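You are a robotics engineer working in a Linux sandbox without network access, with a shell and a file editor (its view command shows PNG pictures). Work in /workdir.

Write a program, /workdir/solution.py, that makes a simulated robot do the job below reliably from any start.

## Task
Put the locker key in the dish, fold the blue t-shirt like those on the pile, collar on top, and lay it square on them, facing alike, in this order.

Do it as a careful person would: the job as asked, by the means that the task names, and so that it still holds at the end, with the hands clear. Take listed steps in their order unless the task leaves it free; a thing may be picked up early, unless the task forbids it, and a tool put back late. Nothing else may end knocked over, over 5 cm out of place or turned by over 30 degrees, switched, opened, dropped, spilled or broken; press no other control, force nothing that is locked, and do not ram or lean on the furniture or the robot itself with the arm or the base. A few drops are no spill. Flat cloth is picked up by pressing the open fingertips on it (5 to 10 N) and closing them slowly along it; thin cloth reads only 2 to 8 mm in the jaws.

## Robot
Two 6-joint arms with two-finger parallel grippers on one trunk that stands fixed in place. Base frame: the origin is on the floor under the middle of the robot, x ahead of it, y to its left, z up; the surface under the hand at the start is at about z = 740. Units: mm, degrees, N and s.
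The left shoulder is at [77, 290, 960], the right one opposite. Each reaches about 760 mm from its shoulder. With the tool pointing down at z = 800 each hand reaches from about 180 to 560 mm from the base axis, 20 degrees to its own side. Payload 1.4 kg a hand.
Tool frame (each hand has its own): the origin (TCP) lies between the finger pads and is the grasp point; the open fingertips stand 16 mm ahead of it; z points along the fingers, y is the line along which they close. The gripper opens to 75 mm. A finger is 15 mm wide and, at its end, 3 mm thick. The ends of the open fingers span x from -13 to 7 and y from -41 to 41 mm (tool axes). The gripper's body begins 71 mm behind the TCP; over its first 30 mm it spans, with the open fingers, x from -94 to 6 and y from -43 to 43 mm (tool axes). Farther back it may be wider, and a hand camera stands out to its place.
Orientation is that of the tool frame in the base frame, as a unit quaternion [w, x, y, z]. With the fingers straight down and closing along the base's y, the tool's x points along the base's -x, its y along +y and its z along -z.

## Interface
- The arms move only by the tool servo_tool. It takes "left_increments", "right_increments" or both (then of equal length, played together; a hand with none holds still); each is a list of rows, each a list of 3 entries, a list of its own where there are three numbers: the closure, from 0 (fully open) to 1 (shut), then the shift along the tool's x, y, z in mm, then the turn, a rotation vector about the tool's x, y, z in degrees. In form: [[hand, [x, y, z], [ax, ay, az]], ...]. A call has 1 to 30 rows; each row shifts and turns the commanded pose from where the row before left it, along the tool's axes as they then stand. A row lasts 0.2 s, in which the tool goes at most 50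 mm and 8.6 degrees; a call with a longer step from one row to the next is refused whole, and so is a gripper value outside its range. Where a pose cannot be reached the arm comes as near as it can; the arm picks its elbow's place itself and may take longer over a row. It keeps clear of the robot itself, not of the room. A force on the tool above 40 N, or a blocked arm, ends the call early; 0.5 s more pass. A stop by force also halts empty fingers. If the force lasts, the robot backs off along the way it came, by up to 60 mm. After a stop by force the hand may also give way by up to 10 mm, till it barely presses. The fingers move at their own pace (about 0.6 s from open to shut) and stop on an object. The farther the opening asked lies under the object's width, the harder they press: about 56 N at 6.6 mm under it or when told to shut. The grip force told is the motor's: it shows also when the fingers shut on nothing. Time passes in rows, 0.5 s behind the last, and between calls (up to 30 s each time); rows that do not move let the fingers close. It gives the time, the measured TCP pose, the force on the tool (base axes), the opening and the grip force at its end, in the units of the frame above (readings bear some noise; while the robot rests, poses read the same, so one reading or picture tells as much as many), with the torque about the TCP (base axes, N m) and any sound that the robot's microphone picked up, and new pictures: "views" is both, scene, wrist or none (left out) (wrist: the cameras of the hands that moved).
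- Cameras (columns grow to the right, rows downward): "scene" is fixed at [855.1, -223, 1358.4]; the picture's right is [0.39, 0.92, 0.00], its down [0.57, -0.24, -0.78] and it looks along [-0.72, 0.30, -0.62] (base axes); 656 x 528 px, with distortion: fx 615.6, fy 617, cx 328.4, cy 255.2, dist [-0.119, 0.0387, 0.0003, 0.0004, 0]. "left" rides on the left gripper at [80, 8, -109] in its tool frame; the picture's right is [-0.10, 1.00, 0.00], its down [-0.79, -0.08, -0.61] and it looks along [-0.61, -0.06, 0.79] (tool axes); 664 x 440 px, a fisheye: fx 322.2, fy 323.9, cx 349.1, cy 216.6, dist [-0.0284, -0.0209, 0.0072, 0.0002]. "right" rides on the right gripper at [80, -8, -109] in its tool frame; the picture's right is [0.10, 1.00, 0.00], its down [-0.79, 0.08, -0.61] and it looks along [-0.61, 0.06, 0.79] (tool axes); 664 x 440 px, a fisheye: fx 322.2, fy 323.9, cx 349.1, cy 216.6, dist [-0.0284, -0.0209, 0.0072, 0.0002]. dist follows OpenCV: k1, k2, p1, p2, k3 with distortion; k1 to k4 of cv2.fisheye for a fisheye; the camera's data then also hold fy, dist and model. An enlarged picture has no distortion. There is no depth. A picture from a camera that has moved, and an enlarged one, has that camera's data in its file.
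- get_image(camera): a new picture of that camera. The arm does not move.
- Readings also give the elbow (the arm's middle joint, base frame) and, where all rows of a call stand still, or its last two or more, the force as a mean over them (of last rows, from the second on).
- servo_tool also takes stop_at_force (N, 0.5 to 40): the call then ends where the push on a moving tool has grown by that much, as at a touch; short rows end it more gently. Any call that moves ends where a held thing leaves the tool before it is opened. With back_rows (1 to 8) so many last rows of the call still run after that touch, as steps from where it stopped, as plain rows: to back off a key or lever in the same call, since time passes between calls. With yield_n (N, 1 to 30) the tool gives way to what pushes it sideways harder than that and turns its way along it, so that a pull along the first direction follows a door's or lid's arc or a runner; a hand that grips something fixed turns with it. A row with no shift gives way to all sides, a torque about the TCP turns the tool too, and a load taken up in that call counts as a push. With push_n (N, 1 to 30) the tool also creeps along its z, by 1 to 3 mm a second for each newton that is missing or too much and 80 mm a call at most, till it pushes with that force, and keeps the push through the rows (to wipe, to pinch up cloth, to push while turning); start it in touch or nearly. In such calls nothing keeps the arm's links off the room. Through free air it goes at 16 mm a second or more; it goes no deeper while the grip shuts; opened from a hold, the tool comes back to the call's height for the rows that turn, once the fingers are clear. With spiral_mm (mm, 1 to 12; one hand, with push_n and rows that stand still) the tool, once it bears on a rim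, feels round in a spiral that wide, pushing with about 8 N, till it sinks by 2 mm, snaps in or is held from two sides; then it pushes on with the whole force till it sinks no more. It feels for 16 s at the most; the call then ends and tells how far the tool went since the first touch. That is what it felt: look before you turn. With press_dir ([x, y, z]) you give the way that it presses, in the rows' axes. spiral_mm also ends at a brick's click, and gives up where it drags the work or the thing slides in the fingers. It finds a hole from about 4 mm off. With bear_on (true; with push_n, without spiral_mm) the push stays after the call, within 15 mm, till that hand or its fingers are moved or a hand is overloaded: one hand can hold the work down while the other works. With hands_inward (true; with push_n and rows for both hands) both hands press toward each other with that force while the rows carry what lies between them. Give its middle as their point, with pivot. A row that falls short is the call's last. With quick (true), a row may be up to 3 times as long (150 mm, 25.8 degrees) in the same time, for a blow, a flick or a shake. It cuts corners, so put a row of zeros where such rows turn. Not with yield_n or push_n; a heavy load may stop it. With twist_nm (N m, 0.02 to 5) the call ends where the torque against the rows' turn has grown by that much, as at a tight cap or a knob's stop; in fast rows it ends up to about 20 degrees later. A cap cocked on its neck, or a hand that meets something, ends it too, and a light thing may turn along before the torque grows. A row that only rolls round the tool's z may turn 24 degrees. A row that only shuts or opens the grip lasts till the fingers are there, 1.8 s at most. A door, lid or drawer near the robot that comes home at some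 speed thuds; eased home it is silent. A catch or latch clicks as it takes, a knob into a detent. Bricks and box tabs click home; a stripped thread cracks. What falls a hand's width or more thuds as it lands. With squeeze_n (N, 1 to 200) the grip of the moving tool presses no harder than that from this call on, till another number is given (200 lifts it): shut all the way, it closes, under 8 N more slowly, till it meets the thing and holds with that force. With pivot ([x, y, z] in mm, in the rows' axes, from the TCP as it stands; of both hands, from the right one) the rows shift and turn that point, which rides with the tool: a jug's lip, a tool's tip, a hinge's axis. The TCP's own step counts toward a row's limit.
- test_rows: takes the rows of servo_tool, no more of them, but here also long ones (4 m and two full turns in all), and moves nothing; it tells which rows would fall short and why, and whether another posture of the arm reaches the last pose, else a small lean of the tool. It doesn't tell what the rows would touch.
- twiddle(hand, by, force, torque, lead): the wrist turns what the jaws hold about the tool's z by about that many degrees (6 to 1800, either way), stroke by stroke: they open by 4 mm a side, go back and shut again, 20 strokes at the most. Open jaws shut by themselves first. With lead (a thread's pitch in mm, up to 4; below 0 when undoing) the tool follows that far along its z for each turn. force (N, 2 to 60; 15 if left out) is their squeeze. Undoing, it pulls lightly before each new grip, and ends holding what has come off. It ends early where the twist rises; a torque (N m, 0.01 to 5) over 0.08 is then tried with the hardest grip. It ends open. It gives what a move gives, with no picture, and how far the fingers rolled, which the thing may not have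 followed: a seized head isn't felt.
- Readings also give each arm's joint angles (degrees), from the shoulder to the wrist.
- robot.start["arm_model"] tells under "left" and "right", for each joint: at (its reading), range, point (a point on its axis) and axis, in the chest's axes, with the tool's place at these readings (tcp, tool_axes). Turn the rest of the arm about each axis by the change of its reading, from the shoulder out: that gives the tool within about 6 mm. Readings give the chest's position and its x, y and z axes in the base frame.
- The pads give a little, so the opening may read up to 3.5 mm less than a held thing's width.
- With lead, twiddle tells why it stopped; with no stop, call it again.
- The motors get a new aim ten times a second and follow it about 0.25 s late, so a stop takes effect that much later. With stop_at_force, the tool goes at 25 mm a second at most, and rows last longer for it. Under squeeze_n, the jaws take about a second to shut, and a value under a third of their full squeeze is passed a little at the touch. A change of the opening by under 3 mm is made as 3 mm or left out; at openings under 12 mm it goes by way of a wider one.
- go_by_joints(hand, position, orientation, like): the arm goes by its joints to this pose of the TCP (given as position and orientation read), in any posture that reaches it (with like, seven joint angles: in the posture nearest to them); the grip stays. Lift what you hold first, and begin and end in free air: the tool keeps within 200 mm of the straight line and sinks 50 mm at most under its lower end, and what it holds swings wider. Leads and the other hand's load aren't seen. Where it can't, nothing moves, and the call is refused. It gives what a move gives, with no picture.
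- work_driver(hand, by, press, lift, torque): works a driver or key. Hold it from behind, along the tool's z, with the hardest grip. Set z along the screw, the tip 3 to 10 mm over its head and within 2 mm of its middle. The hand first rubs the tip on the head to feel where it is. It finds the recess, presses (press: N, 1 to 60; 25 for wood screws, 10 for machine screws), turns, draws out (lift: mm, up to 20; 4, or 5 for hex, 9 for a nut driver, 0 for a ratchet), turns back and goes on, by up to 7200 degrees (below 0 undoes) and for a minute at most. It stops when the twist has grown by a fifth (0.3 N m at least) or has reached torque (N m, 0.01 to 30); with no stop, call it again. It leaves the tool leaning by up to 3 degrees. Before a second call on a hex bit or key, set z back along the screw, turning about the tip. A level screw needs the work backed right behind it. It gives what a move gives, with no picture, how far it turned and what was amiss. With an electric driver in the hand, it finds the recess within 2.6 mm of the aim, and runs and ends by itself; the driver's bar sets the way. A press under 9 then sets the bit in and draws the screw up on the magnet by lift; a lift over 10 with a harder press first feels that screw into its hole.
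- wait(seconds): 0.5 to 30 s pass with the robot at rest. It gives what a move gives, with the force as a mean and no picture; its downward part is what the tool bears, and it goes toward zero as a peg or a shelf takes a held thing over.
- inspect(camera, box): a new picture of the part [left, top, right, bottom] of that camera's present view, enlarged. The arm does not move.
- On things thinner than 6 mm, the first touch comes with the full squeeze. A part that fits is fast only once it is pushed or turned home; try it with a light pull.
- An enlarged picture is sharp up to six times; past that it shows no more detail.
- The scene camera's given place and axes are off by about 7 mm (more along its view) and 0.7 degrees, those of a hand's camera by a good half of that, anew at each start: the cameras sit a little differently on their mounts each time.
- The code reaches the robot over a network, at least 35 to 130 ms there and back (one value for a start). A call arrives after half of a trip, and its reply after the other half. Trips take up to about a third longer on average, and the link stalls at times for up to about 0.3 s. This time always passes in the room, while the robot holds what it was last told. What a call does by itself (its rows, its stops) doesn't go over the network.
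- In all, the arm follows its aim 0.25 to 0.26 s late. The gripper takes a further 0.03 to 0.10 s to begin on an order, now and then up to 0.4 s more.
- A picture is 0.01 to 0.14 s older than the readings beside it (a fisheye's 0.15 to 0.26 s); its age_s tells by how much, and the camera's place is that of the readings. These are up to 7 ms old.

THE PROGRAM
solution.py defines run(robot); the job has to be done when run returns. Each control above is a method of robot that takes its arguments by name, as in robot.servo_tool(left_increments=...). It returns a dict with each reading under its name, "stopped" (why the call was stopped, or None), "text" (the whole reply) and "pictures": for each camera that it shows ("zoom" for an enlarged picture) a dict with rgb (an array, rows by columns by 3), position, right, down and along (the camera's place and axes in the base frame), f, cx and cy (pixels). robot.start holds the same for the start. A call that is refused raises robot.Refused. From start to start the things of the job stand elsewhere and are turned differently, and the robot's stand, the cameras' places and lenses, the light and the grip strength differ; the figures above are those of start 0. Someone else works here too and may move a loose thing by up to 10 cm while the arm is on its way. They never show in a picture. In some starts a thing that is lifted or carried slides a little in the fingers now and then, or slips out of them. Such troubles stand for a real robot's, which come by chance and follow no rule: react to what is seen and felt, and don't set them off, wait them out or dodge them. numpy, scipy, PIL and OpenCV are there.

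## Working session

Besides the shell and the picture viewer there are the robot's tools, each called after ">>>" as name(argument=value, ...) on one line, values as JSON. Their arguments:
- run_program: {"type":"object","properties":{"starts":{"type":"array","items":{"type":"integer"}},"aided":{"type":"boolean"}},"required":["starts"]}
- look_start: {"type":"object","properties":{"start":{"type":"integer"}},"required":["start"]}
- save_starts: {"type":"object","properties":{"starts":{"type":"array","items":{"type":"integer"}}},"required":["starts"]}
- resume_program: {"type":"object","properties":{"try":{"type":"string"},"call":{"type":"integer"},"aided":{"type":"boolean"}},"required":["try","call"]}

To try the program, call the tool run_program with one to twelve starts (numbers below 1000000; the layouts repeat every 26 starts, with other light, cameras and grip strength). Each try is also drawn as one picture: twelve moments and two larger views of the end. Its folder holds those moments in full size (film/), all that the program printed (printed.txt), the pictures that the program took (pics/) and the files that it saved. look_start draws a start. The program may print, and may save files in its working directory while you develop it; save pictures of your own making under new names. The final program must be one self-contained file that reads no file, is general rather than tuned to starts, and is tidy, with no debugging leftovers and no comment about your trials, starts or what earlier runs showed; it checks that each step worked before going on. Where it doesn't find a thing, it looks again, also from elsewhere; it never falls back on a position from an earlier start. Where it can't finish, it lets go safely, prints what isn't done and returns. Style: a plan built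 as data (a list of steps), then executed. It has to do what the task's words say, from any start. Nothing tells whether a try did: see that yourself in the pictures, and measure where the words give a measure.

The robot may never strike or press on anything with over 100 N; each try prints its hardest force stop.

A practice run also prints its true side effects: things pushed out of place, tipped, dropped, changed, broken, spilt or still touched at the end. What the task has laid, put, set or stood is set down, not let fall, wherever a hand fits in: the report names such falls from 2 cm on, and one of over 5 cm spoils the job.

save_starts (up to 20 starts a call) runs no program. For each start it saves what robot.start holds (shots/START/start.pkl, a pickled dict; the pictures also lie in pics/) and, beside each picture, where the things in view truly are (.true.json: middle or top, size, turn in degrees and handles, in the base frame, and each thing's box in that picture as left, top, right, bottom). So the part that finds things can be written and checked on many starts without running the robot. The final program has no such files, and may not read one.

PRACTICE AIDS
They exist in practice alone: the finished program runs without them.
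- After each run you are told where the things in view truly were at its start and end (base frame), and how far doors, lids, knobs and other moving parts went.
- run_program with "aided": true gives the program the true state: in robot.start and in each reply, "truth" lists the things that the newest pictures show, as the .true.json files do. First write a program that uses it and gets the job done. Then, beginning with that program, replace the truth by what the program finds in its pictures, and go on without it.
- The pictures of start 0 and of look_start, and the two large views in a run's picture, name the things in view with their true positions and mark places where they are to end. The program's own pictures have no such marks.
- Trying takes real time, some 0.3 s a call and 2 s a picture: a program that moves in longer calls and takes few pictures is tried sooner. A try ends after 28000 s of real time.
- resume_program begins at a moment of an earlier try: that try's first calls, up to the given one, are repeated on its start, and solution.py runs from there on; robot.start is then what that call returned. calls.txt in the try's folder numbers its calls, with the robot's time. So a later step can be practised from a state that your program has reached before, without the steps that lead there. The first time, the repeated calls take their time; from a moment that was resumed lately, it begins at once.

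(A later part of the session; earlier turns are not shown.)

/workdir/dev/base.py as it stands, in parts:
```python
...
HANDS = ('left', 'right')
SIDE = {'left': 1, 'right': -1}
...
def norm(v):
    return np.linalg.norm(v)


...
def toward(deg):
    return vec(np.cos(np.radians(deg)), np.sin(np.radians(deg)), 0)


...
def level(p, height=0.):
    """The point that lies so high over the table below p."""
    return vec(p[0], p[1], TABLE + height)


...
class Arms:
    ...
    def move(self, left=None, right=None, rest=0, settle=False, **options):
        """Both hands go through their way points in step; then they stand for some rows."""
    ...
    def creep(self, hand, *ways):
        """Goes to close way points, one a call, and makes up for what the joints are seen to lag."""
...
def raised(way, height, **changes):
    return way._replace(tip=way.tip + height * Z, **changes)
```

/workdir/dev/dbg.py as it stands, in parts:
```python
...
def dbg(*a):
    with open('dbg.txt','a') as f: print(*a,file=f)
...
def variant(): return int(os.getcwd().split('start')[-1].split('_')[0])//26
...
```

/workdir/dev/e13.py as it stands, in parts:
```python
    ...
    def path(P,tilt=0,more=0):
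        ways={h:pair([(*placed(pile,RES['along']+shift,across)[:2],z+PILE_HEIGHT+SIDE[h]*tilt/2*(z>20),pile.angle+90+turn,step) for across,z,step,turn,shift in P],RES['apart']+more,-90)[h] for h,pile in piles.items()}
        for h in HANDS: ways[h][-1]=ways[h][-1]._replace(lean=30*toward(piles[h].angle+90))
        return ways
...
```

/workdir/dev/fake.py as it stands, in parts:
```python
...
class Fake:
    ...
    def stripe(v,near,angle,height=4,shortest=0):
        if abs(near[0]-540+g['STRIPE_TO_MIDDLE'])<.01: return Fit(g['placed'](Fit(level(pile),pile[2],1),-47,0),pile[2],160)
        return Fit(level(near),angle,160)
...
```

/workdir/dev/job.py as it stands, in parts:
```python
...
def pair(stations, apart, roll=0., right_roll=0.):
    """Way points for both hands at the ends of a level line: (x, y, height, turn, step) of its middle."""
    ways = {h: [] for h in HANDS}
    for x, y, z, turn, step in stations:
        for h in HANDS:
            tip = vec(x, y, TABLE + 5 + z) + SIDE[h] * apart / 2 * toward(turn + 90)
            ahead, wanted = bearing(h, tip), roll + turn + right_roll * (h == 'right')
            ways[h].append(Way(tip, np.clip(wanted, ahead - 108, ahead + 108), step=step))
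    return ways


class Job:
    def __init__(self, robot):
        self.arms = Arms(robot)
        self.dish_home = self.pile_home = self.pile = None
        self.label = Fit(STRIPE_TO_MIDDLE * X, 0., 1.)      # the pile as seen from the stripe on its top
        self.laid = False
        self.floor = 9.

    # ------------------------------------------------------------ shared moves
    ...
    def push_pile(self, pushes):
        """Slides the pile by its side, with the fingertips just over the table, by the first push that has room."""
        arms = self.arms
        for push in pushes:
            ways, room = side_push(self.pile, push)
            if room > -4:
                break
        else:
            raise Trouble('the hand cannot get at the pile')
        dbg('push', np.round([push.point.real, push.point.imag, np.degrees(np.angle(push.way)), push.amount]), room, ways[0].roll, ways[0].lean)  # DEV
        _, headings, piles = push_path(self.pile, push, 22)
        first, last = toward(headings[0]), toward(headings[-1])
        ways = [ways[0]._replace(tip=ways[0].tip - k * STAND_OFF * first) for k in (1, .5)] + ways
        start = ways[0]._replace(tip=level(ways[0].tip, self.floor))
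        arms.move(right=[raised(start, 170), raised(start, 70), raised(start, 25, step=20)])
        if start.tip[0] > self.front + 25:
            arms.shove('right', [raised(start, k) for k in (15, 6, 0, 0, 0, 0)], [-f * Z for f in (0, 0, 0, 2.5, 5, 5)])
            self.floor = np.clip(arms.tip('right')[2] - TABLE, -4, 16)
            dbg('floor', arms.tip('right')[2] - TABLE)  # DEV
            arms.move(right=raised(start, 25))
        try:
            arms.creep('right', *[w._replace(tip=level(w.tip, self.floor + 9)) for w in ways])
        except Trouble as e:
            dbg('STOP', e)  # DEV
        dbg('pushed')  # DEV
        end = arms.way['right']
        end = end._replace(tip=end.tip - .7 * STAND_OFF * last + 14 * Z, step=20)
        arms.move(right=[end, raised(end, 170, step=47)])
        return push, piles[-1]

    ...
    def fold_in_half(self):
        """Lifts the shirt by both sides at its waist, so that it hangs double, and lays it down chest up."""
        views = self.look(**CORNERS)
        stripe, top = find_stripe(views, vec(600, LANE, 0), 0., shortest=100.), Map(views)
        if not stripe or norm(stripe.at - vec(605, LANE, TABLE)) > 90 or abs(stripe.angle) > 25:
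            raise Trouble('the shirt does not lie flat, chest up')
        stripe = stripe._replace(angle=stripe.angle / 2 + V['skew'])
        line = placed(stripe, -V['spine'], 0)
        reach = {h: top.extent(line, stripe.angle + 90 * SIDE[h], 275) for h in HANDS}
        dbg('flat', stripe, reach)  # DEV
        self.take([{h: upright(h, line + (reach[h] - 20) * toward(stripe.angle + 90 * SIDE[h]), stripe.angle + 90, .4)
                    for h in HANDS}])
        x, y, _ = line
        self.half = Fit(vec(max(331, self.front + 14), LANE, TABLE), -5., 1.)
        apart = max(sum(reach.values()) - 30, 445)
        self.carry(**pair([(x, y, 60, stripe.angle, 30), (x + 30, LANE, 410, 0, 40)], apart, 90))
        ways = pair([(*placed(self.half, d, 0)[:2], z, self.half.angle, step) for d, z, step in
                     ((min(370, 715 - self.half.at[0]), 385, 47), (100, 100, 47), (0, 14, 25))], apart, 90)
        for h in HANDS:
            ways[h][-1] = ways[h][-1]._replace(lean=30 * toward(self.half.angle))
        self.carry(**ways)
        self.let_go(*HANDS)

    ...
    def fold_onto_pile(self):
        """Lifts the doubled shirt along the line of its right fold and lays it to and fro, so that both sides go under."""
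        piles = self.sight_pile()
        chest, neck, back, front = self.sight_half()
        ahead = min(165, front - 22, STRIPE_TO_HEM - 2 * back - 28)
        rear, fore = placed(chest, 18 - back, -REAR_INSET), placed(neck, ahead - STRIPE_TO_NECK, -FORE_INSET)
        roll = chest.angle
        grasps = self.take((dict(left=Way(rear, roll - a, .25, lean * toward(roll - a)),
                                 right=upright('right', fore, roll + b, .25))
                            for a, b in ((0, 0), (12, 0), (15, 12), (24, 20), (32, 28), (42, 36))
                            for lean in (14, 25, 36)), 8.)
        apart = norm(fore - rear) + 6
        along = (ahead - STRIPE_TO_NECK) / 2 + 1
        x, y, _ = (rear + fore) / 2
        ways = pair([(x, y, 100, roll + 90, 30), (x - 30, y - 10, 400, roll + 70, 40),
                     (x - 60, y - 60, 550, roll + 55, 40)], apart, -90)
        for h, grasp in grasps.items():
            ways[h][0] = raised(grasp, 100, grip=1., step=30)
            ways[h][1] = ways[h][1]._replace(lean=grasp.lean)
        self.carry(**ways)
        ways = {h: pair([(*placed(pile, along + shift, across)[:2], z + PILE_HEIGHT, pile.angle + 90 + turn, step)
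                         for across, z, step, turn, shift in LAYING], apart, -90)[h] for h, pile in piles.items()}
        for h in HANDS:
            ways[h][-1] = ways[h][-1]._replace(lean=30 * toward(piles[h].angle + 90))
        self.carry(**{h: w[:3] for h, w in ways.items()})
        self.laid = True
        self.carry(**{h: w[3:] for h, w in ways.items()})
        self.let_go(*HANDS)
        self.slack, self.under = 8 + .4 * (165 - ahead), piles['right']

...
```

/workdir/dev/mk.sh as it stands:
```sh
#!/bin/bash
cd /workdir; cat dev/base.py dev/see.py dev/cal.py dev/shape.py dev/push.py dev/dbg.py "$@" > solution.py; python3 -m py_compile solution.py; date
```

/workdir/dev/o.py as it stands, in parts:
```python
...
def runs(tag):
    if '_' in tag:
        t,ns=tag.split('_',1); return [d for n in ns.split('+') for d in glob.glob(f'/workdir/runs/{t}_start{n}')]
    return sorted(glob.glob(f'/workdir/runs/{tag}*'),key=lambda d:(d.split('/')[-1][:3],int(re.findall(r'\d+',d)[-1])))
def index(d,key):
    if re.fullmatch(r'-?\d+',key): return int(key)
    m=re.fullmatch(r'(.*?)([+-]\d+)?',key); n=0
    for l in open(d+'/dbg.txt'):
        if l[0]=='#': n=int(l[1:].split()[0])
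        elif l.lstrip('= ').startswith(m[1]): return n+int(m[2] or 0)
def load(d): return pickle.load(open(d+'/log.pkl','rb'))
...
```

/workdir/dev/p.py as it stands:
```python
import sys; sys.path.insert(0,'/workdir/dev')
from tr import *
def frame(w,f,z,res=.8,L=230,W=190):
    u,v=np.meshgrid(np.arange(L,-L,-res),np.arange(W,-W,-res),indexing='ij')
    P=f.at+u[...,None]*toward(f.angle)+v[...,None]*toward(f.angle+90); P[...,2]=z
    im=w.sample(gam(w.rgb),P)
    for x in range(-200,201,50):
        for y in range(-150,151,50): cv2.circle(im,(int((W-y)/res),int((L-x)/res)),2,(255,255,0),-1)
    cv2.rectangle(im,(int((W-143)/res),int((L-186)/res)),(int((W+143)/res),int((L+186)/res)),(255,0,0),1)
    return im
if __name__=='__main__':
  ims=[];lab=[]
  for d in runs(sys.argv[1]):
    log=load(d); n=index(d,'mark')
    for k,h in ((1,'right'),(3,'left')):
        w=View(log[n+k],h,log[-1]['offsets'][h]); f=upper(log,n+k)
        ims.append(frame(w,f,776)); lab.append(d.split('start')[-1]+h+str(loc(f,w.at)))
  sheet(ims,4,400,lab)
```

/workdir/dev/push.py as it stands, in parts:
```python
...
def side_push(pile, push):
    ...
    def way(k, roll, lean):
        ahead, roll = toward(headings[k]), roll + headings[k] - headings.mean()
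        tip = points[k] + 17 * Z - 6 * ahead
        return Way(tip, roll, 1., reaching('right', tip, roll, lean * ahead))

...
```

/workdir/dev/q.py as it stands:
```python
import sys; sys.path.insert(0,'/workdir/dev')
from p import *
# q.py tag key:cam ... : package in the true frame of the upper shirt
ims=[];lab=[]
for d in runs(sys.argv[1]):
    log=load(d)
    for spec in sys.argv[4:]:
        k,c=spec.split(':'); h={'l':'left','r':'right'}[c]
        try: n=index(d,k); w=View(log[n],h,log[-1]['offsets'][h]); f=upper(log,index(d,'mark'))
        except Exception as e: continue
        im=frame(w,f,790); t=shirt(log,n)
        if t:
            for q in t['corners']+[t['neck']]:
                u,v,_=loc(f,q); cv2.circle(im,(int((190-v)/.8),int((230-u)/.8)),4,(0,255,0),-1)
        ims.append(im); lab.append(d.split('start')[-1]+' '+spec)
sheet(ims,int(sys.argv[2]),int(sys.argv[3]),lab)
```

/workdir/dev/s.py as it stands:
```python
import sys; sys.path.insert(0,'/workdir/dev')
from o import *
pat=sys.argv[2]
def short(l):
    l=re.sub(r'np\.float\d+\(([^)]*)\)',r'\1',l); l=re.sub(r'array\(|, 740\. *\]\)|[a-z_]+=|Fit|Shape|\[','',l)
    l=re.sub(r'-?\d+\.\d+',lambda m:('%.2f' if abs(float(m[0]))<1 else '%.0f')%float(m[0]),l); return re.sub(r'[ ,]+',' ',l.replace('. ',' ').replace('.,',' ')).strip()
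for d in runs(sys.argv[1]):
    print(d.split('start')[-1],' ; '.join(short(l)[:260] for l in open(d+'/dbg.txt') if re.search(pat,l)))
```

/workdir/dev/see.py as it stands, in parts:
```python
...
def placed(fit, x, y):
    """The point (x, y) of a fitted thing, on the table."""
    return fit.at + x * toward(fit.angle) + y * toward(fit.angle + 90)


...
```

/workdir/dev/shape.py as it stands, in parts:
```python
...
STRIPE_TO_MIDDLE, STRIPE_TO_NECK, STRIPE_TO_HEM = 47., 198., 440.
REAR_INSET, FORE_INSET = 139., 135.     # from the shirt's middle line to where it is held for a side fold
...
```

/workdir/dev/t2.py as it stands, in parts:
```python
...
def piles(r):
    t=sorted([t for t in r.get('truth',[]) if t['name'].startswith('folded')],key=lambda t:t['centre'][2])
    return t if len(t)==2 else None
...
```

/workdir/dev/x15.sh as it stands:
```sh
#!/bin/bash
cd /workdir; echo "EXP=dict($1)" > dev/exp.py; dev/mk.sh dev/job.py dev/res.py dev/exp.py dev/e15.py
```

```bash
cd /workdir && for s in 734 873; do grep -B4 -A2 'stopped' runs/027_start$s/dbg.txt | grep -v creep | cut -d'|' -f1,3 | cut -c1-260; done; python3 dev/s.py 027 '^floor' | sed 's/floor //g'; python3 dev/s.py 023 '^floor' | sed 's/floor //g'; python3 - <<'E'
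import sys; sys.path.insert(0,'/workdir/dev')
from tr import *
d=runs('027')[0]; log=load(d)
for r in log[::-1]:
    q=[t for t in r.get('truth',[]) if t['name'].startswith('folded')]
    if q: print(q); break
E
```

```text
pile (array([ 596.9, -382.1,  740. ]), np.float64(2.7966646197709224)) Fit(at=array([ 543. , -360.7,  740. ]), angle=np.float64(-6.775854858829462), score=np.float64(157.29409824015613))
at (array([ 604.1, -365.2,  740. ]), np.float64(-7.21913496706199)) (array([ 607. , -404.5,  740. ]), np.float64(5.842058726865105))
push [-72. 136. -90.  45.] 2.2412790863962213 79.4566810967245 [ 1.  -7.6  0. ]
#108 t=308.7 (6s)  | r [ 552 -176  784] e[-2 -1  5] F[-9 -3  2] g0.0  
#109 t=310.3 (2s)  | r [ 556 -174  757] e[13  1 23] F[-1  0 -1] g0.0 stopped in row 6 (right hand): the force on the tool passed its limit at 40 N (the readings are from after the stop); the commanded pose is now the measured one ['stops so far: 1, the hardest
TROUBLE the arm stopped: stopped in row 6 (right hand): the force on the tool passed its limit at 40 N (the readings are from after the stop); the commanded pose is now the measured one
#110 t=311.9 (1s)  | r [ 553 -175  872] e[ -3  -1 -15] F[-2 -2 -3] g0.0  ['stops so far: 1, the hardest at 40 N']
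#111 t=312.7 (1s)  | r [ 553 -175  872] e[ -2  -1 -15] F[-1 -1 -2] g0.0  ['stops so far: 1, the hardest at 40 N']
pile (array([ 461.8, -473.5,  740. ]), np.float64(5.197131013566803)) Fit(at=array([ 442.3, -486.5,  740. ]), angle=np.float64(-12.861897753028316), score=np.float64(158.13862456360584))
at (array([ 481.7, -481.2,  740. ]), np.float64(-2.648329936155747)) (array([ 470.2, -430.3,  740. ]), np.float64(17.17946815119467))
push [ -17. -136.   90.   77.] 0.6932190041804731 -92.4468473127953 [8.1 1.7 0. ]
#115 t=344.7 (4s)  | r [ 467 -671  794] e[ 1 -2  9] F[-7  7  1] g0.0  
#116 t=346.4 (5s)  | r [ 467 -669  764] e[11 -6 27] F[-5  6  1] g0.0 stopped in row 6 (right hand): the force on the tool passed its limit at 40 N (the readings are from after the stop); the commanded pose is now the measured one ['stops so far: 1, the hardest
TROUBLE the arm stopped: stopped in row 6 (right hand): the force on the tool passed its limit at 40 N (the readings are from after the stop); the commanded pose is now the measured one
#117 t=348.2 (5s)  | r [ 463 -666  879] e[ -3   1 -16] F[-3  5 -2] g0.0  ['stops so far: 1, the hardest at 40 N']
#118 t=352.7 (3s)  | r [ 308 -428 1255] e[ 5 -1 -3] F[-1  0 -3] g75.0  ['stops so far: 1, the hardest at 40 N']
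625 3
652 4 ; 4 ; 3
680 7 ; 4
707 9 ; 7 ; 9 ; 9
734 5 ; 4 ; 5
762 7 ; 5 ; 7
790 7 ; 4
818 9 ; 4 ; 5
846 7 ; 4 ; 5
873 7 ; 4 ; 5 ; 7 ; 6 ; 6
902 7 ; 6 ; 4
929 6 ; 6 ; 6 ; 5
312 9 ; 6 ; 9 ; 8
341 5 ; 5 ; 4 ; 5 ; 4 ; 5 ; 4 ; 5 ; 5 ; 5
371 9 ; 9 ; 9
399 4
427 
455 7 ; 8
484 
511 7 ; 6 ; 5
541 10 ; 8 ; 8 ; 6 ; 8 ; 8 ; 6 ; 9 ; 6 ; 6
568 8 ; 7 ; 5 ; 7
596 9 ; 7 ; 11
623 5 ; 3 ; 7
[{'name': 'folded blue t-shirt', 'centre': [557.0, -432.0, 769.0], 'size': [286.0, 372.0, 20.0], 'yaw': -107.0, 'tilt': 0, 'foot_top_z': [760.0, 779.0]}, {'name': 'folded blue t-shirt', 'centre': [556.0, -435.0, 749.0], 'size': [286.0, 372.0, 20.0], 'yaw': -114.0, 'tilt': 0, 'foot_top_z': [736.0, 762.0]}]
```

```bash
cd /workdir && python3 dev/tr.py 027 f | awk '{print $1,$2,$9}' | paste - - ; python3 dev/s.py 027 '^(drawn|laid0)'; python3 dev/q.py 027 6 300 'laid0:r'
```

```text
625 laid0 154,-6,41	625 laid 160,-5,41
652 laid0 155,-7,41	652 laid 160,-7,41
680 laid0 158,2,41	680 laid 162,1,41
707 laid0 161,-5,41	707 laid 164,-3,41
734 laid0 146,-4,47	734 laid 146,-3,47
762 laid0 169,-7,41	762 laid 173,-7,41
790 laid0 149,-21,48	790 laid 150,-21,46
818 laid0 158,-10,41	818 laid 163,-10,41
846 laid0 158,-12,41	846 laid 162,-12,41
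873 laid0 129,-18,41	873 laid 135,-20,42
902 laid0 149,-2,41	902 laid 153,-1,41
929 laid0 164,-11,41	929 laid 167,-11,42
625 laid0 11 ; drawn 14 0.60 2] 15
652 laid0 14 ; drawn 17 -2 -2] 18
680 laid0 13 ; drawn 9 3 0.40] 17
707 laid0 11 ; drawn 11 3 2] 15
734 laid0 8 ; drawn 8 2 0.90] 12
762 laid0 15 ; drawn 9 0.40 0.10] 19
790 laid0 8 ; drawn 3 3 -1] 12
818 laid0 12 ; drawn 10 1 0.90] 16
846 laid0 13 ; drawn 14 -2 0.40] 17
873 laid0 24 ; drawn 24 -5 -0.60] 28
902 laid0 8 ; drawn 3 0.80 -2] 12
929 laid0 15 ; drawn 17 4 2] 19
```

View /workdir/view/s.png

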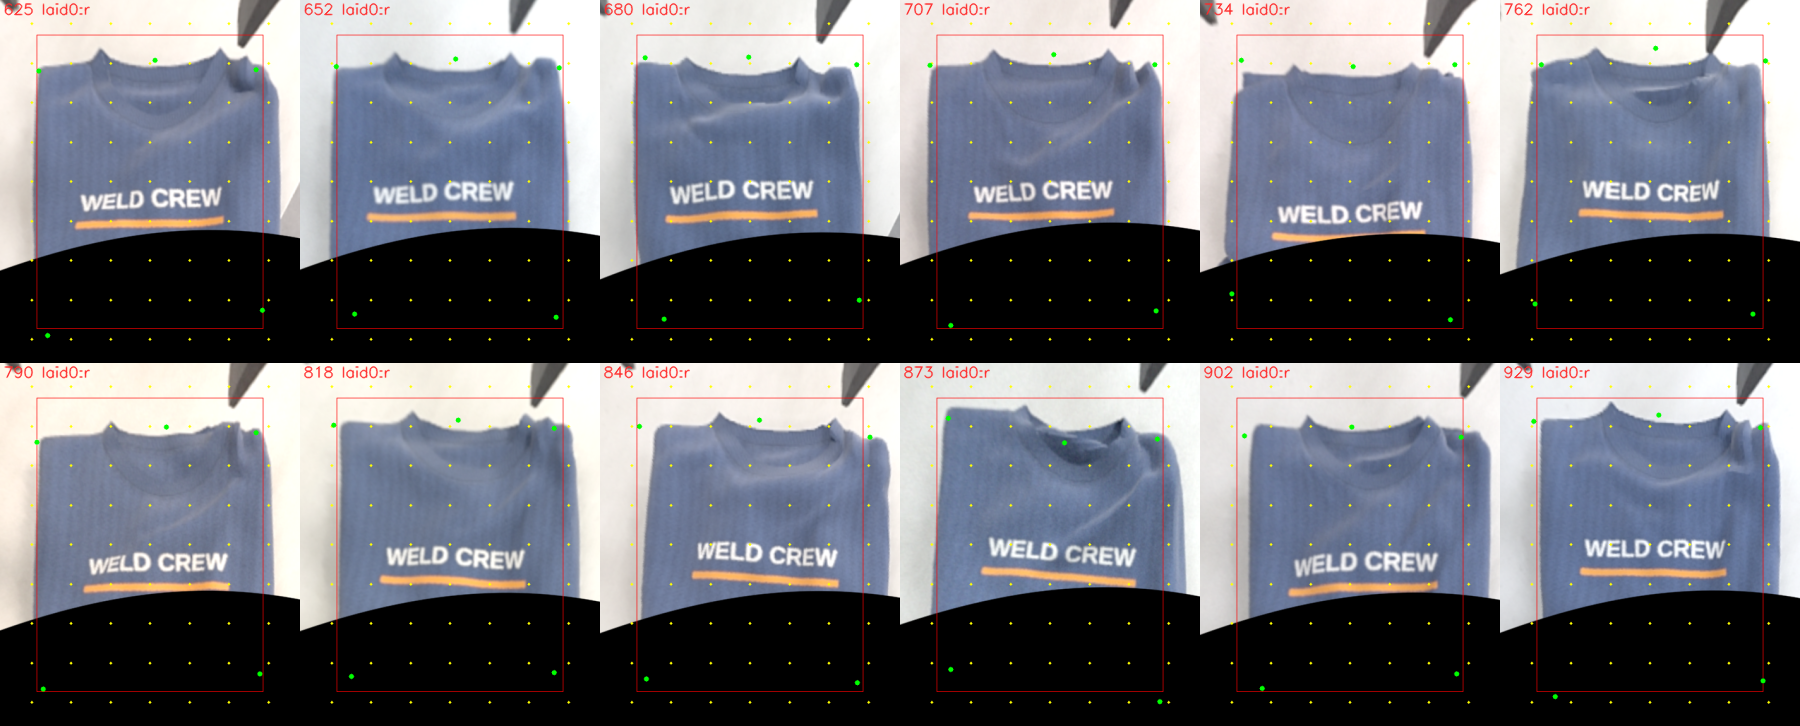

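```bash
cd /workdir && mkdir -p dev/old027 && cp dev/job.py dev/push.py dev/shape.py dev/old027/ && python3 - <<'E'
s=open('dev/job.py').read()
def rep(a,b):
    global s
    assert s.count(a)==1,(a,s.count(a)); s=s.replace(a,b)
rep("        self.floor = 9.\n","")
a=s.index("        start = ways[0]._replace(tip=level(ways[0].tip, self.floor))"); b=s.index("        dbg('pushed')")
s=s[:a]+'''        arms.move(right=[raised(ways[0], 160), raised(ways[0], 60), raised(ways[0], 16, step=20)])
        try:
            arms.creep('right', *ways)
        except Trouble as e:
            dbg('STOP', e)  # DEV
'''+s[b:]
rep("stripe.angle / 2 + V['skew']",".8 * stripe.angle + .3")
rep("-V['spine']","-136")
rep("placed(chest, 18 - back, -REAR_INSET)","placed(chest, V['inset'] - back, -REAR_INSET)")
rep("""        apart = norm(fore - rear) + 6
        along = (ahead - STRIPE_TO_NECK) / 2 + 1
""","""        apart = norm(fore - rear) + V['taut']
        along = (ahead - STRIPE_TO_NECK + V['inset']) / 2 - 8
""")
rep("""        for h in HANDS:
            ways[h][-1] = ways[h][-1]._replace(lean=30 * toward(piles[h].angle + 90))
""","""        for h, pile in piles.items():
            end = ways[h][-1]
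            ways[h][-1] = end._replace(tip=end.tip + SIDE[h] * (V['taut'] - 8) / 2 * toward(pile.angle), lean=30 * toward(pile.angle + 90))
""")
open('dev/job.py','w').write(s)
s=open('dev/push.py').read()
rep("points[k] + 17 * Z","points[k] + 16 * Z")
open('dev/push.py','w').write(s)
E
cat > dev/e9.py <<'E'

V={}
def vary():
    v=variant()
    V.update(inset=[9,14][v%2],taut=[15,22][v//2%2],press=4,more=[10,18][v//4%2])
E
dev/mk.sh dev/job.py dev/e9.py; python3 dev/fake.py none "0,290,(560,-440,5)" | tail -8; python3 -c "
L=[20,23,6,8,15,18,0,3,7,9,11,13]
print([26*(36+i)+l for i,l in enumerate(L)])"
```

```text
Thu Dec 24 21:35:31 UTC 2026
Done.
== 0 290 (560, -440, 5) 332.0 122
== fetch_pile drag [-126.   90.  119.]
== fetch_pile drag [111. -90. 119.]
== fetch_pile drag [-126.  150.   86.]
== pile_back push [-176. -101.  -20.   77.] 1.682170081885198 41.88468292176193 [  2.8 -19.8   0. ]
== pile_back push [-176. -101.  -20.   27.] 2.546859288543735 -141.36336293400603 [ 16.4 -11.4   0. ]
[956, 985, 994, 1022, 1055, 1084, 1092, 1121, 1151, 1179, 1207, 1235]
```

>>> run_program(starts=[956,985,994,1022,1055,1084,1092,1121,1151,1179,1207,1235], aided=true)

```text
start 956: the program crashed; ended at 338 s after 119 calls; force stops 1, the hardest at 40 N; side effects: crew pile was pushed out of place; picture: runs/035_start956/film.png
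truly, at the start (base frame, mm): locker key middle [343.0, -171.0, 748.0], turned 64.0 degrees; dish top [427.0, 377.0, 744.0], turned -120.0 degrees; blue t-shirt middle [517.0, 16.0, 755.0], its own corners (two of the hem, then the upper outer ends) [[698.0, 304.0, 742.0], [337.0, 276.0, 742.0], [422.0, 12.0, 741.0], [611.0, 31.0, 741.0]], the middle of its top edge [503.0, -71.0, 772.0], 39% lying open; dish middle [427.0, 377.0, 752.0], turned -120.0 degrees
truly, at the end (base frame, mm): locker key middle [422.0, 392.0, 752.0], turned 149.0 degrees; dish top [426.0, 389.0, 744.0], turned -119.0 degrees; blue t-shirt middle [504.0, -416.0, 792.0], its own corners (two of the hem, then the upper outer ends) [[637.0, -467.0, 781.0], [573.0, -562.0, 781.0], [536.0, -405.0, 787.0], [561.0, -470.0, 780.0]], the middle of its top edge [660.0, -505.0, 781.0], 29% lying open
Could not put the pile back: the pile is not in sight.
Could not put the pile back: the pile is not in sight.
Traceback (most recent call last):
  File "solution.py", line 1279, in run
    job.look(**CORNERS); job.see_pile(job.pile); dbg('end'); save(job.arms)  # DEV
                         ~~~~~~~~~~~~^^^^^^^^^^
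  File "solution.py", line 1007, in see_pile
    stripe = self.see_stripe(near)
  File "solution.py", line 1004, in see_stripe
    raise Trouble('the pile is not in sight')
<run_path>.Trouble: the pile is not in sight

start 985: the program ran to its end; ended at 375 s after 136 calls; force stops 1, the hardest at 40 N; side effects: none; picture: runs/035_start985/film.png
truly, at the start (base frame, mm): locker key middle [374.0, -274.0, 748.0], turned 87.0 degrees; dish top [371.0, 250.0, 744.0], turned -88.0 degrees; blue t-shirt middle [517.0, -84.0, 755.0], its own corners (two of the hem, then the upper outer ends) [[698.0, 204.0, 742.0], [337.0, 176.0, 742.0], [422.0, -88.0, 741.0], [611.0, -69.0, 741.0]], the middle of its top edge [503.0, -171.0, 772.0], 39% lying open; dish middle [371.0, 250.0, 752.0], turned -88.0 degrees
truly, at the end (base frame, mm): locker key middle [375.0, 267.0, 752.0], turned 136.0 degrees; dish top [375.0, 262.0, 744.0], turned -90.0 degrees; blue t-shirt middle [523.0, -536.0, 791.0], its own corners (two of the hem, then the upper outer ends) [[667.0, -523.0, 781.0], [629.0, -612.0, 781.0], [555.0, -516.0, 785.0], [598.0, -566.0, 780.0]], the middle of its top edge [700.0, -559.0, 781.0], 30% lying open
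Done.

start 994: the program ran to its end; ended at 349 s after 125 calls; force stops 0; side effects: none; picture: runs/035_start994/film.png
truly, at the start (base frame, mm): locker key middle [361.0, -160.0, 748.0], turned 70.0 degrees; dish top [474.0, 393.0, 744.0], turned -54.0 degrees; blue t-shirt middle [517.0, 16.0, 755.0], its own corners (two of the hem, then the upper outer ends) [[698.0, 304.0, 742.0], [337.0, 276.0, 742.0], [422.0, 12.0, 741.0], [611.0, 31.0, 741.0]], the middle of its top edge [503.0, -71.0, 772.0], 39% lying open; dish middle [474.0, 393.0, 752.0], turned -54.0 degrees; folded blue t-shirt middle [624.0, -412.0, 769.0], turned -84.0 degrees; folded blue t-shirt middle [640.0, -413.0, 749.0], turned -87.0 degrees
truly, at the end (base frame, mm): locker key middle [466.0, 409.0, 752.0], turned 156.0 degrees; dish top [468.0, 404.0, 744.0], turned -55.0 degrees; blue t-shirt middle [623.0, -425.0, 791.0], its own corners (two of the hem, then the upper outer ends) [[780.0, -370.0, 781.0], [759.0, -463.0, 781.0], [651.0, -393.0, 787.0], [688.0, -440.0, 781.0]], the middle of its top edge [796.0, -400.0, 782.0], 28% lying open
Done.

start 1022: the program ran to its end; ended at 355 s after 128 calls; force stops 2, the hardest at 40 N; side effects: none; picture: runs/035_start1022/film.png
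truly, at the start (base frame, mm): locker key middle [373.0, -114.0, 748.0], turned 94.0 degrees; dish top [476.0, 399.0, 744.0], turned -116.0 degrees; blue t-shirt middle [517.0, 16.0, 755.0], its own corners (two of the hem, then the upper outer ends) [[698.0, 304.0, 742.0], [337.0, 276.0, 742.0], [422.0, 12.0, 741.0], [611.0, 31.0, 741.0]], the middle of its top edge [503.0, -71.0, 772.0], 39% lying open; folded blue t-shirt middle [537.0, -429.0, 769.0], turned -88.0 degrees; folded blue t-shirt middle [555.0, -435.0, 749.0], turned -91.0 degrees; dish middle [476.0, 399.0, 752.0], turned -116.0 degrees
truly, at the end (base frame, mm): locker key middle [477.0, 418.0, 752.0], turned 168.0 degrees; dish top [478.0, 414.0, 744.0], turned -117.0 degrees; blue t-shirt middle [510.0, -426.0, 791.0], its own corners (two of the hem, then the upper outer ends) [[684.0, -401.0, 781.0], [610.0, -476.0, 780.0], [531.0, -384.0, 790.0], [580.0, -446.0, 782.0]], the middle of its top edge [688.0, -479.0, 781.0], 30% lying open
Done.

start 1055: the program crashed; ended at 150 s after 63 calls; force stops 0; side effects: none; picture: runs/035_start1055/film.png
truly, at the start (base frame, mm): locker key middle [269.0, -183.0, 748.0], turned 41.0 degrees; dish top [319.0, 377.0, 744.0], turned -122.0 degrees; blue t-shirt middle [417.0, 16.0, 755.0], its own corners (two of the hem, then the upper outer ends) [[598.0, 304.0, 742.0], [237.0, 276.0, 742.0], [322.0, 12.0, 741.0], [511.0, 31.0, 741.0]], the middle of its top edge [403.0, -71.0, 772.0], 39% lying open; dish middle [319.0, 377.0, 752.0], turned -122.0 degrees
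truly, at the end (base frame, mm): locker key middle [317.0, 381.0, 752.0], turned 153.0 degrees; dish top [320.0, 381.0, 744.0], turned -123.0 degrees; blue t-shirt middle [412.0, -141.0, 761.0], its own corners (two of the hem, then the upper outer ends) [[344.0, -110.0, 776.0], [334.0, -239.0, 797.0], [328.0, -183.0, 744.0], [454.0, -20.0, 741.0]], the middle of its top edge [447.0, -170.0, 776.0], 20% lying open
Could not spread the shirt: the arm stopped: stopped in row 4 (left hand): the held thing left the tool; the commanded pose is now the measured one.
Could not spread the shirt: a corner of the hem is not in sight.
Traceback (most recent call last):
  File "solution.py", line 1279, in run
    job.look(**CORNERS); job.see_pile(job.pile); dbg('end'); save(job.arms)  # DEV
                         ~~~~~~~~~~~~^^^^^^^^^^
  File "solution.py", line 1007, in see_pile
    stripe = self.see_stripe(near)
  File "solution.py", line 998, in see_stripe
    for y in (np.clip(near.at[1] + 270, -221, -90), -300, -60):
                      ^^^^^^^
AttributeError: 'NoneType' object has no attribute 'at'

start 1084: the program ran to its end; ended at 346 s after 124 calls; force stops 0; side effects: none; picture: runs/035_start1084/film.png
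truly, at the start (base frame, mm): locker key middle [302.0, -183.0, 748.0], turned 50.0 degrees; dish top [321.0, 424.0, 744.0], turned -95.0 degrees; blue t-shirt middle [467.0, 16.0, 755.0], its own corners (two of the hem, then the upper outer ends) [[648.0, 304.0, 742.0], [287.0, 276.0, 742.0], [372.0, 12.0, 741.0], [561.0, 31.0, 741.0]], the middle of its top edge [453.0, -71.0, 772.0], 39% lying open; dish middle [321.0, 424.0, 752.0], turned -95.0 degrees
truly, at the end (base frame, mm): locker key middle [314.0, 413.0, 752.0], turned 158.0 degrees; dish top [321.0, 423.0, 744.0], turned -97.0 degrees; blue t-shirt middle [557.0, -389.0, 792.0], its own corners (two of the hem, then the upper outer ends) [[731.0, -341.0, 781.0], [655.0, -433.0, 781.0], [590.0, -369.0, 792.0], [616.0, -392.0, 780.0]], the middle of its top edge [734.0, -404.0, 785.0], 29% lying open
Done.

start 1092: the program ran to its end; ended at 469 s after 172 calls; force stops 0; side effects: none; picture: runs/035_start1092/film.png
truly, at the start (base frame, mm): locker key middle [303.0, -184.0, 748.0], turned 86.0 degrees; dish top [340.0, 257.0, 744.0], turned -86.0 degrees; blue t-shirt middle [467.0, -84.0, 755.0], its own corners (two of the hem, then the upper outer ends) [[648.0, 204.0, 742.0], [287.0, 176.0, 742.0], [372.0, -88.0, 741.0], [561.0, -69.0, 741.0]], the middle of its top edge [453.0, -171.0, 772.0], 39% lying open; dish middle [340.0, 257.0, 752.0], turned -86.0 degrees; folded blue t-shirt middle [488.0, -553.0, 769.0], turned -84.0 degrees
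truly, at the end (base frame, mm): locker key middle [328.0, 259.0, 752.0], turned 152.0 degrees; dish top [340.0, 259.0, 744.0], turned -87.0 degrees; blue t-shirt middle [482.0, -572.0, 792.0], its own corners (two of the hem, then the upper outer ends) [[598.0, -578.0, 780.0], [614.0, -662.0, 781.0], [518.0, -552.0, 795.0], [525.0, -595.0, 780.0]], the middle of its top edge [667.0, -584.0, 781.0], 30% lying open
Done.

start 1121: the program ran to its end; ended at 339 s after 120 calls; force stops 0; side effects: none; picture: runs/035_start1121/film.png
truly, at the start (base frame, mm): locker key middle [339.0, -194.0, 748.0], turned 101.0 degrees; dish top [479.0, 390.0, 744.0], turned -88.0 degrees; blue t-shirt middle [467.0, 16.0, 755.0], its own corners (two of the hem, then the upper outer ends) [[648.0, 304.0, 742.0], [287.0, 276.0, 742.0], [372.0, 12.0, 741.0], [561.0, 31.0, 741.0]], the middle of its top edge [453.0, -71.0, 772.0], 39% lying open; dish middle [479.0, 390.0, 752.0], turned -88.0 degrees
truly, at the end (base frame, mm): locker key middle [475.0, 389.0, 752.0], turned 176.0 degrees; dish top [481.0, 399.0, 744.0], turned -90.0 degrees; blue t-shirt middle [537.0, -460.0, 793.0], its own corners (two of the hem, then the upper outer ends) [[691.0, -406.0, 781.0], [641.0, -536.0, 787.0], [578.0, -440.0, 796.0], [618.0, -476.0, 780.0]], the middle of its top edge [718.0, -450.0, 781.0], 29% lying open
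Done.

start 1151: the program ran to its end; ended at 407 s after 157 calls; force stops 0; side effects: none; picture: runs/035_start1151/film.png
truly, at the start (base frame, mm): locker key middle [302.0, -99.0, 748.0], turned 104.0 degrees; dish top [357.0, 350.0, 744.0], turned -92.0 degrees; blue t-shirt middle [467.0, 16.0, 755.0], its own corners (two of the hem, then the upper outer ends) [[648.0, 304.0, 742.0], [287.0, 276.0, 742.0], [372.0, 12.0, 741.0], [561.0, 31.0, 741.0]], the middle of its top edge [453.0, -71.0, 772.0], 39% lying open; dish middle [357.0, 350.0, 752.0], turned -92.0 degrees; folded blue t-shirt middle [491.0, -405.0, 769.0], turned -86.0 degrees
truly, at the end (base frame, mm): locker key middle [354.0, 357.0, 752.0], turned 175.0 degrees; dish top [357.0, 357.0, 744.0], turned -92.0 degrees; blue t-shirt middle [492.0, -424.0, 794.0], its own corners (two of the hem, then the upper outer ends) [[584.0, -447.0, 793.0], [627.0, -486.0, 781.0], [534.0, -393.0, 801.0], [569.0, -449.0, 780.0]], the middle of its top edge [680.0, -435.0, 781.0], 28% lying open
Done.

start 1179: the program ran to its end; ended at 382 s after 140 calls; force stops 0; side effects: none; picture: runs/035_start1179/film.png
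truly, at the start (base frame, mm): locker key middle [435.0, -188.0, 748.0], turned 86.0 degrees; dish top [456.0, 374.0, 744.0], turned -128.0 degrees; blue t-shirt middle [567.0, 16.0, 755.0], its own corners (two of the hem, then the upper outer ends) [[748.0, 304.0, 742.0], [387.0, 276.0, 742.0], [472.0, 12.0, 741.0], [661.0, 31.0, 741.0]], the middle of its top edge [553.0, -71.0, 772.0], 39% lying open; dish middle [456.0, 374.0, 752.0], turned -128.0 degrees; folded blue t-shirt middle [566.0, -418.0, 769.0], turned -80.0 degrees; folded blue t-shirt middle [582.0, -414.0, 749.0], turned -83.0 degrees
truly, at the end (base frame, mm): locker key middle [449.0, 373.0, 752.0], turned 156.0 degrees; dish top [449.0, 373.0, 744.0], turned -129.0 degrees; blue t-shirt middle [539.0, -431.0, 791.0], its own corners (two of the hem, then the upper outer ends) [[645.0, -402.0, 781.0], [670.0, -500.0, 784.0], [588.0, -411.0, 784.0], [564.0, -452.0, 780.0]], the middle of its top edge [730.0, -387.0, 781.0], 31% lying open
Done.

start 1207: the program ran to its end; ended at 353 s after 123 calls; force stops 0; side effects: none; picture: runs/035_start1207/film.png
truly, at the start (base frame, mm): locker key middle [320.0, -144.0, 748.0], turned 106.0 degrees; dish top [393.0, 340.0, 744.0], turned -109.0 degrees; blue t-shirt middle [467.0, -34.0, 755.0], its own corners (two of the hem, then the upper outer ends) [[648.0, 254.0, 742.0], [287.0, 226.0, 742.0], [372.0, -38.0, 741.0], [561.0, -19.0, 741.0]], the middle of its top edge [453.0, -121.0, 772.0], 39% lying open; dish middle [393.0, 340.0, 752.0], turned -109.0 degrees
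truly, at the end (base frame, mm): locker key middle [391.0, 349.0, 752.0], turned 172.0 degrees; dish top [393.0, 350.0, 744.0], turned -110.0 degrees; blue t-shirt middle [524.0, -505.0, 790.0], its own corners (two of the hem, then the upper outer ends) [[617.0, -479.0, 781.0], [693.0, -568.0, 781.0], [571.0, -474.0, 788.0], [580.0, -539.0, 788.0]], the middle of its top edge [713.0, -469.0, 781.0], 31% lying open
Done.

start 1235: the program crashed; ended at 355 s after 126 calls; force stops 1, the hardest at 40 N; side effects: crew pile was pushed out of place; picture: runs/035_start1235/film.png
truly, at the start (base frame, mm): locker key middle [300.0, -273.0, 748.0], turned 57.0 degrees; dish top [384.0, 335.0, 744.0], turned -73.0 degrees; blue t-shirt middle [467.0, -34.0, 755.0], its own corners (two of the hem, then the upper outer ends) [[648.0, 254.0, 742.0], [287.0, 226.0, 742.0], [372.0, -38.0, 741.0], [561.0, -19.0, 741.0]], the middle of its top edge [453.0, -121.0, 772.0], 39% lying open; dish middle [384.0, 335.0, 752.0], turned -73.0 degrees; folded blue t-shirt middle [571.0, -496.0, 769.0], turned -81.0 degrees; folded blue t-shirt middle [587.0, -492.0, 749.0], turned -83.0 degrees
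truly, at the end (base frame, mm): locker key middle [384.0, 345.0, 752.0], turned 156.0 degrees; dish top [383.0, 347.0, 744.0], turned -72.0 degrees; blue t-shirt middle [554.0, -431.0, 793.0], its own corners (two of the hem, then the upper outer ends) [[684.0, -449.0, 781.0], [614.0, -528.0, 795.0], [612.0, -428.0, 795.0], [607.0, -482.0, 781.0]], the middle of its top edge [726.0, -502.0, 781.0], 30% lying open
Could not put the pile back: the pile is not in sight.
Could not put the pile back: the pile is not in sight.
Traceback (most recent call last):
  File "solution.py", line 1279, in run
    job.look(**CORNERS); job.see_pile(job.pile); dbg('end'); save(job.arms)  # DEV
                         ~~~~~~~~~~~~^^^^^^^^^^
  File "solution.py", line 1007, in see_pile
    stripe = self.see_stripe(near)
  File "solution.py", line 1004, in see_stripe
    raise Trouble('the pile is not in sight')
<run_path>.Trouble: the pile is not in sight
```

```bash
cd /workdir; cat runs/035*/printed.txt | sort | uniq -c; python3 dev/q.py 035 6 330 'label:r'; python3 dev/tr.py 035 f | grep 'laid '; python3 dev/s.py 035 '^(half|reach|TROUBLE|STOP|drawn)'
```

```text
      3                          ~~~~~~~~~~~~^^^^^^^^^^
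      1                       ^^^^^^^
      1     for y in (np.clip(near.at[1] + 270, -221, -90), -300, -60):
      3     job.look(**CORNERS); job.see_pile(job.pile); dbg('end'); save(job.arms)  # DEV
      2     raise Trouble('the pile is not in sight')
      3     stripe = self.see_stripe(near)
      3   File "<frozen runpy>", line 203, in _run_module_as_main
      3   File "<frozen runpy>", line 88, in _run_code
      2   File "solution.py", line 1004, in see_stripe
      3   File "solution.py", line 1007, in see_pile
      3   File "solution.py", line 1279, in run
      1   File "solution.py", line 998, in see_stripe
      2 <run_path>.Trouble: the pile is not in sight
      1 AttributeError: 'NoneType' object has no attribute 'at'
      4 Could not put the pile back: the pile is not in sight.
      1 Could not spread the shirt: a corner of the hem is not in sight.
      1 Could not spread the shirt: the arm stopped: stopped in row 4 (left hand): the held thing left the tool; the commanded pose is now the measured one.
      9 Done.
      3 Traceback (most recent call last):
956 laid -148,125 -176,-139 136,-149 145,134 | neck 165,-7,41 | top 59 hem 126,116
985 laid -170,123 -177,-135 138,-152 162,133 | neck 167,-12,41 | top 42 hem 132,100
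994 laid -155,121 -178,-125 143,-153 167,128 | neck 168,-13,42 | top 46 hem 157,121
1022 laid -161,136 -177,-142 148,-138 161,138 | neck 172,-15,41 | top 48 hem 151,95
1084 laid -151,124 -186,-154 139,-133 164,121 | neck 168,-16,44 | top 40 hem 162,90
1092 laid -181,131 -179,-134 133,-146 148,133 | neck 160,-8,41 | top 50 hem 89,107
1121 laid -150,112 -179,-148 142,-147 161,132 | neck 170,-12,41 | top 48 hem 145,88
1151 laid -177,119 -169,-131 142,-141 150,132 | neck 164,-11,41 | top 53 hem 67,107
1179 laid -192,127 -156,-155 163,-120 146,124 | neck 166,-1,41 | top 52 hem 83,90
1207 laid -210,135 -175,-137 139,-147 143,133 | neck 156,-3,41 | top 46 hem 60,118
1235 laid -172,109 -168,-136 151,-148 154,139 | neck 174,-4,41 | top 57 hem 114,84
956 half (450 119 -5 170) -4 0.89 127 ; reach 134 176 -2 ; drawn 21 -0.30 -1] 34 ; STOP the arm stopped: stopped in row 3 (right hand): the force on the tool passed its limit at 40 N (the readings are from after the stop); the commanded pose is now the measured one ; TROUBLE the pile is not in sight ; TROUBLE the pile is not in sight
985 half (460 122 -7 168) -6 0.89 131 ; reach 130 186 -7 ; drawn 15 0.10 2] 31 ; STOP the arm stopped: stopped in row 3 (right hand): the force on the tool passed its limit at 40 N (the readings are from after the stop); the commanded pose is now the measured one
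994 half (455 132 -5 170) -6 0.90 128 ; reach 128 192 -6 ; drawn 18 5 7] 30
1022 half (452 135 -5 171) -7 0.89 134 ; reach 138 187 -3 ; drawn 23 0.60 3] 38 ; STOP the arm stopped: stopped in row 3 (right hand): the force on the tool passed its limit at 40 N (the readings are from after the stop); the commanded pose is now the measured one ; STOP the arm stopped: stopped in row 3 (right hand): the force on the tool passed its limit at 40 N (the readings are from after the stop); the commanded pose is now the measured one
1055 TROUBLE the arm stopped: stopped in row 4 (left hand): the held thing left the tool; the commanded pose is now the measured one ; TROUBLE a corner of the hem is not in sight
1084 half (454 126 -3 164) -5 0.88 140 ; reach 144 183 -1 ; drawn 28 1 5] 34
1092 half (453 120 -6 172) -5 0.85 130 ; reach 130 180 -5 ; drawn 16 2 2] 23
1121 half (464 131 -3 167) -4 0.86 142 ; reach 146 188 -2 ; drawn 32 -3 -2] 36
1151 half (464 124 -6 174) -4 0.89 130 ; reach 132 174 -3 ; drawn 24 3 5] 32
1179 half (481 137 -4 171) -3 0.90 146 ; reach 146 188 -6 ; drawn 26 -4 0.90] 44
1207 half (456 117 -7 171) -5 0.88 121 ; reach 126 183 -6 ; drawn 25 -0.70 5] 28
1235 half (463 130 -5 169) -6 0.85 146 ; reach 147 190 -7 ; drawn 34 2 2] 45 ; STOP the arm stopped: stopped in row 3 (right hand): the force on the tool passed its limit at 40 N (the readings are from after the stop); the commanded pose is now the measured one ; TROUBLE the pile is not in sight ; TROUBLE the pile is not in sight
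```

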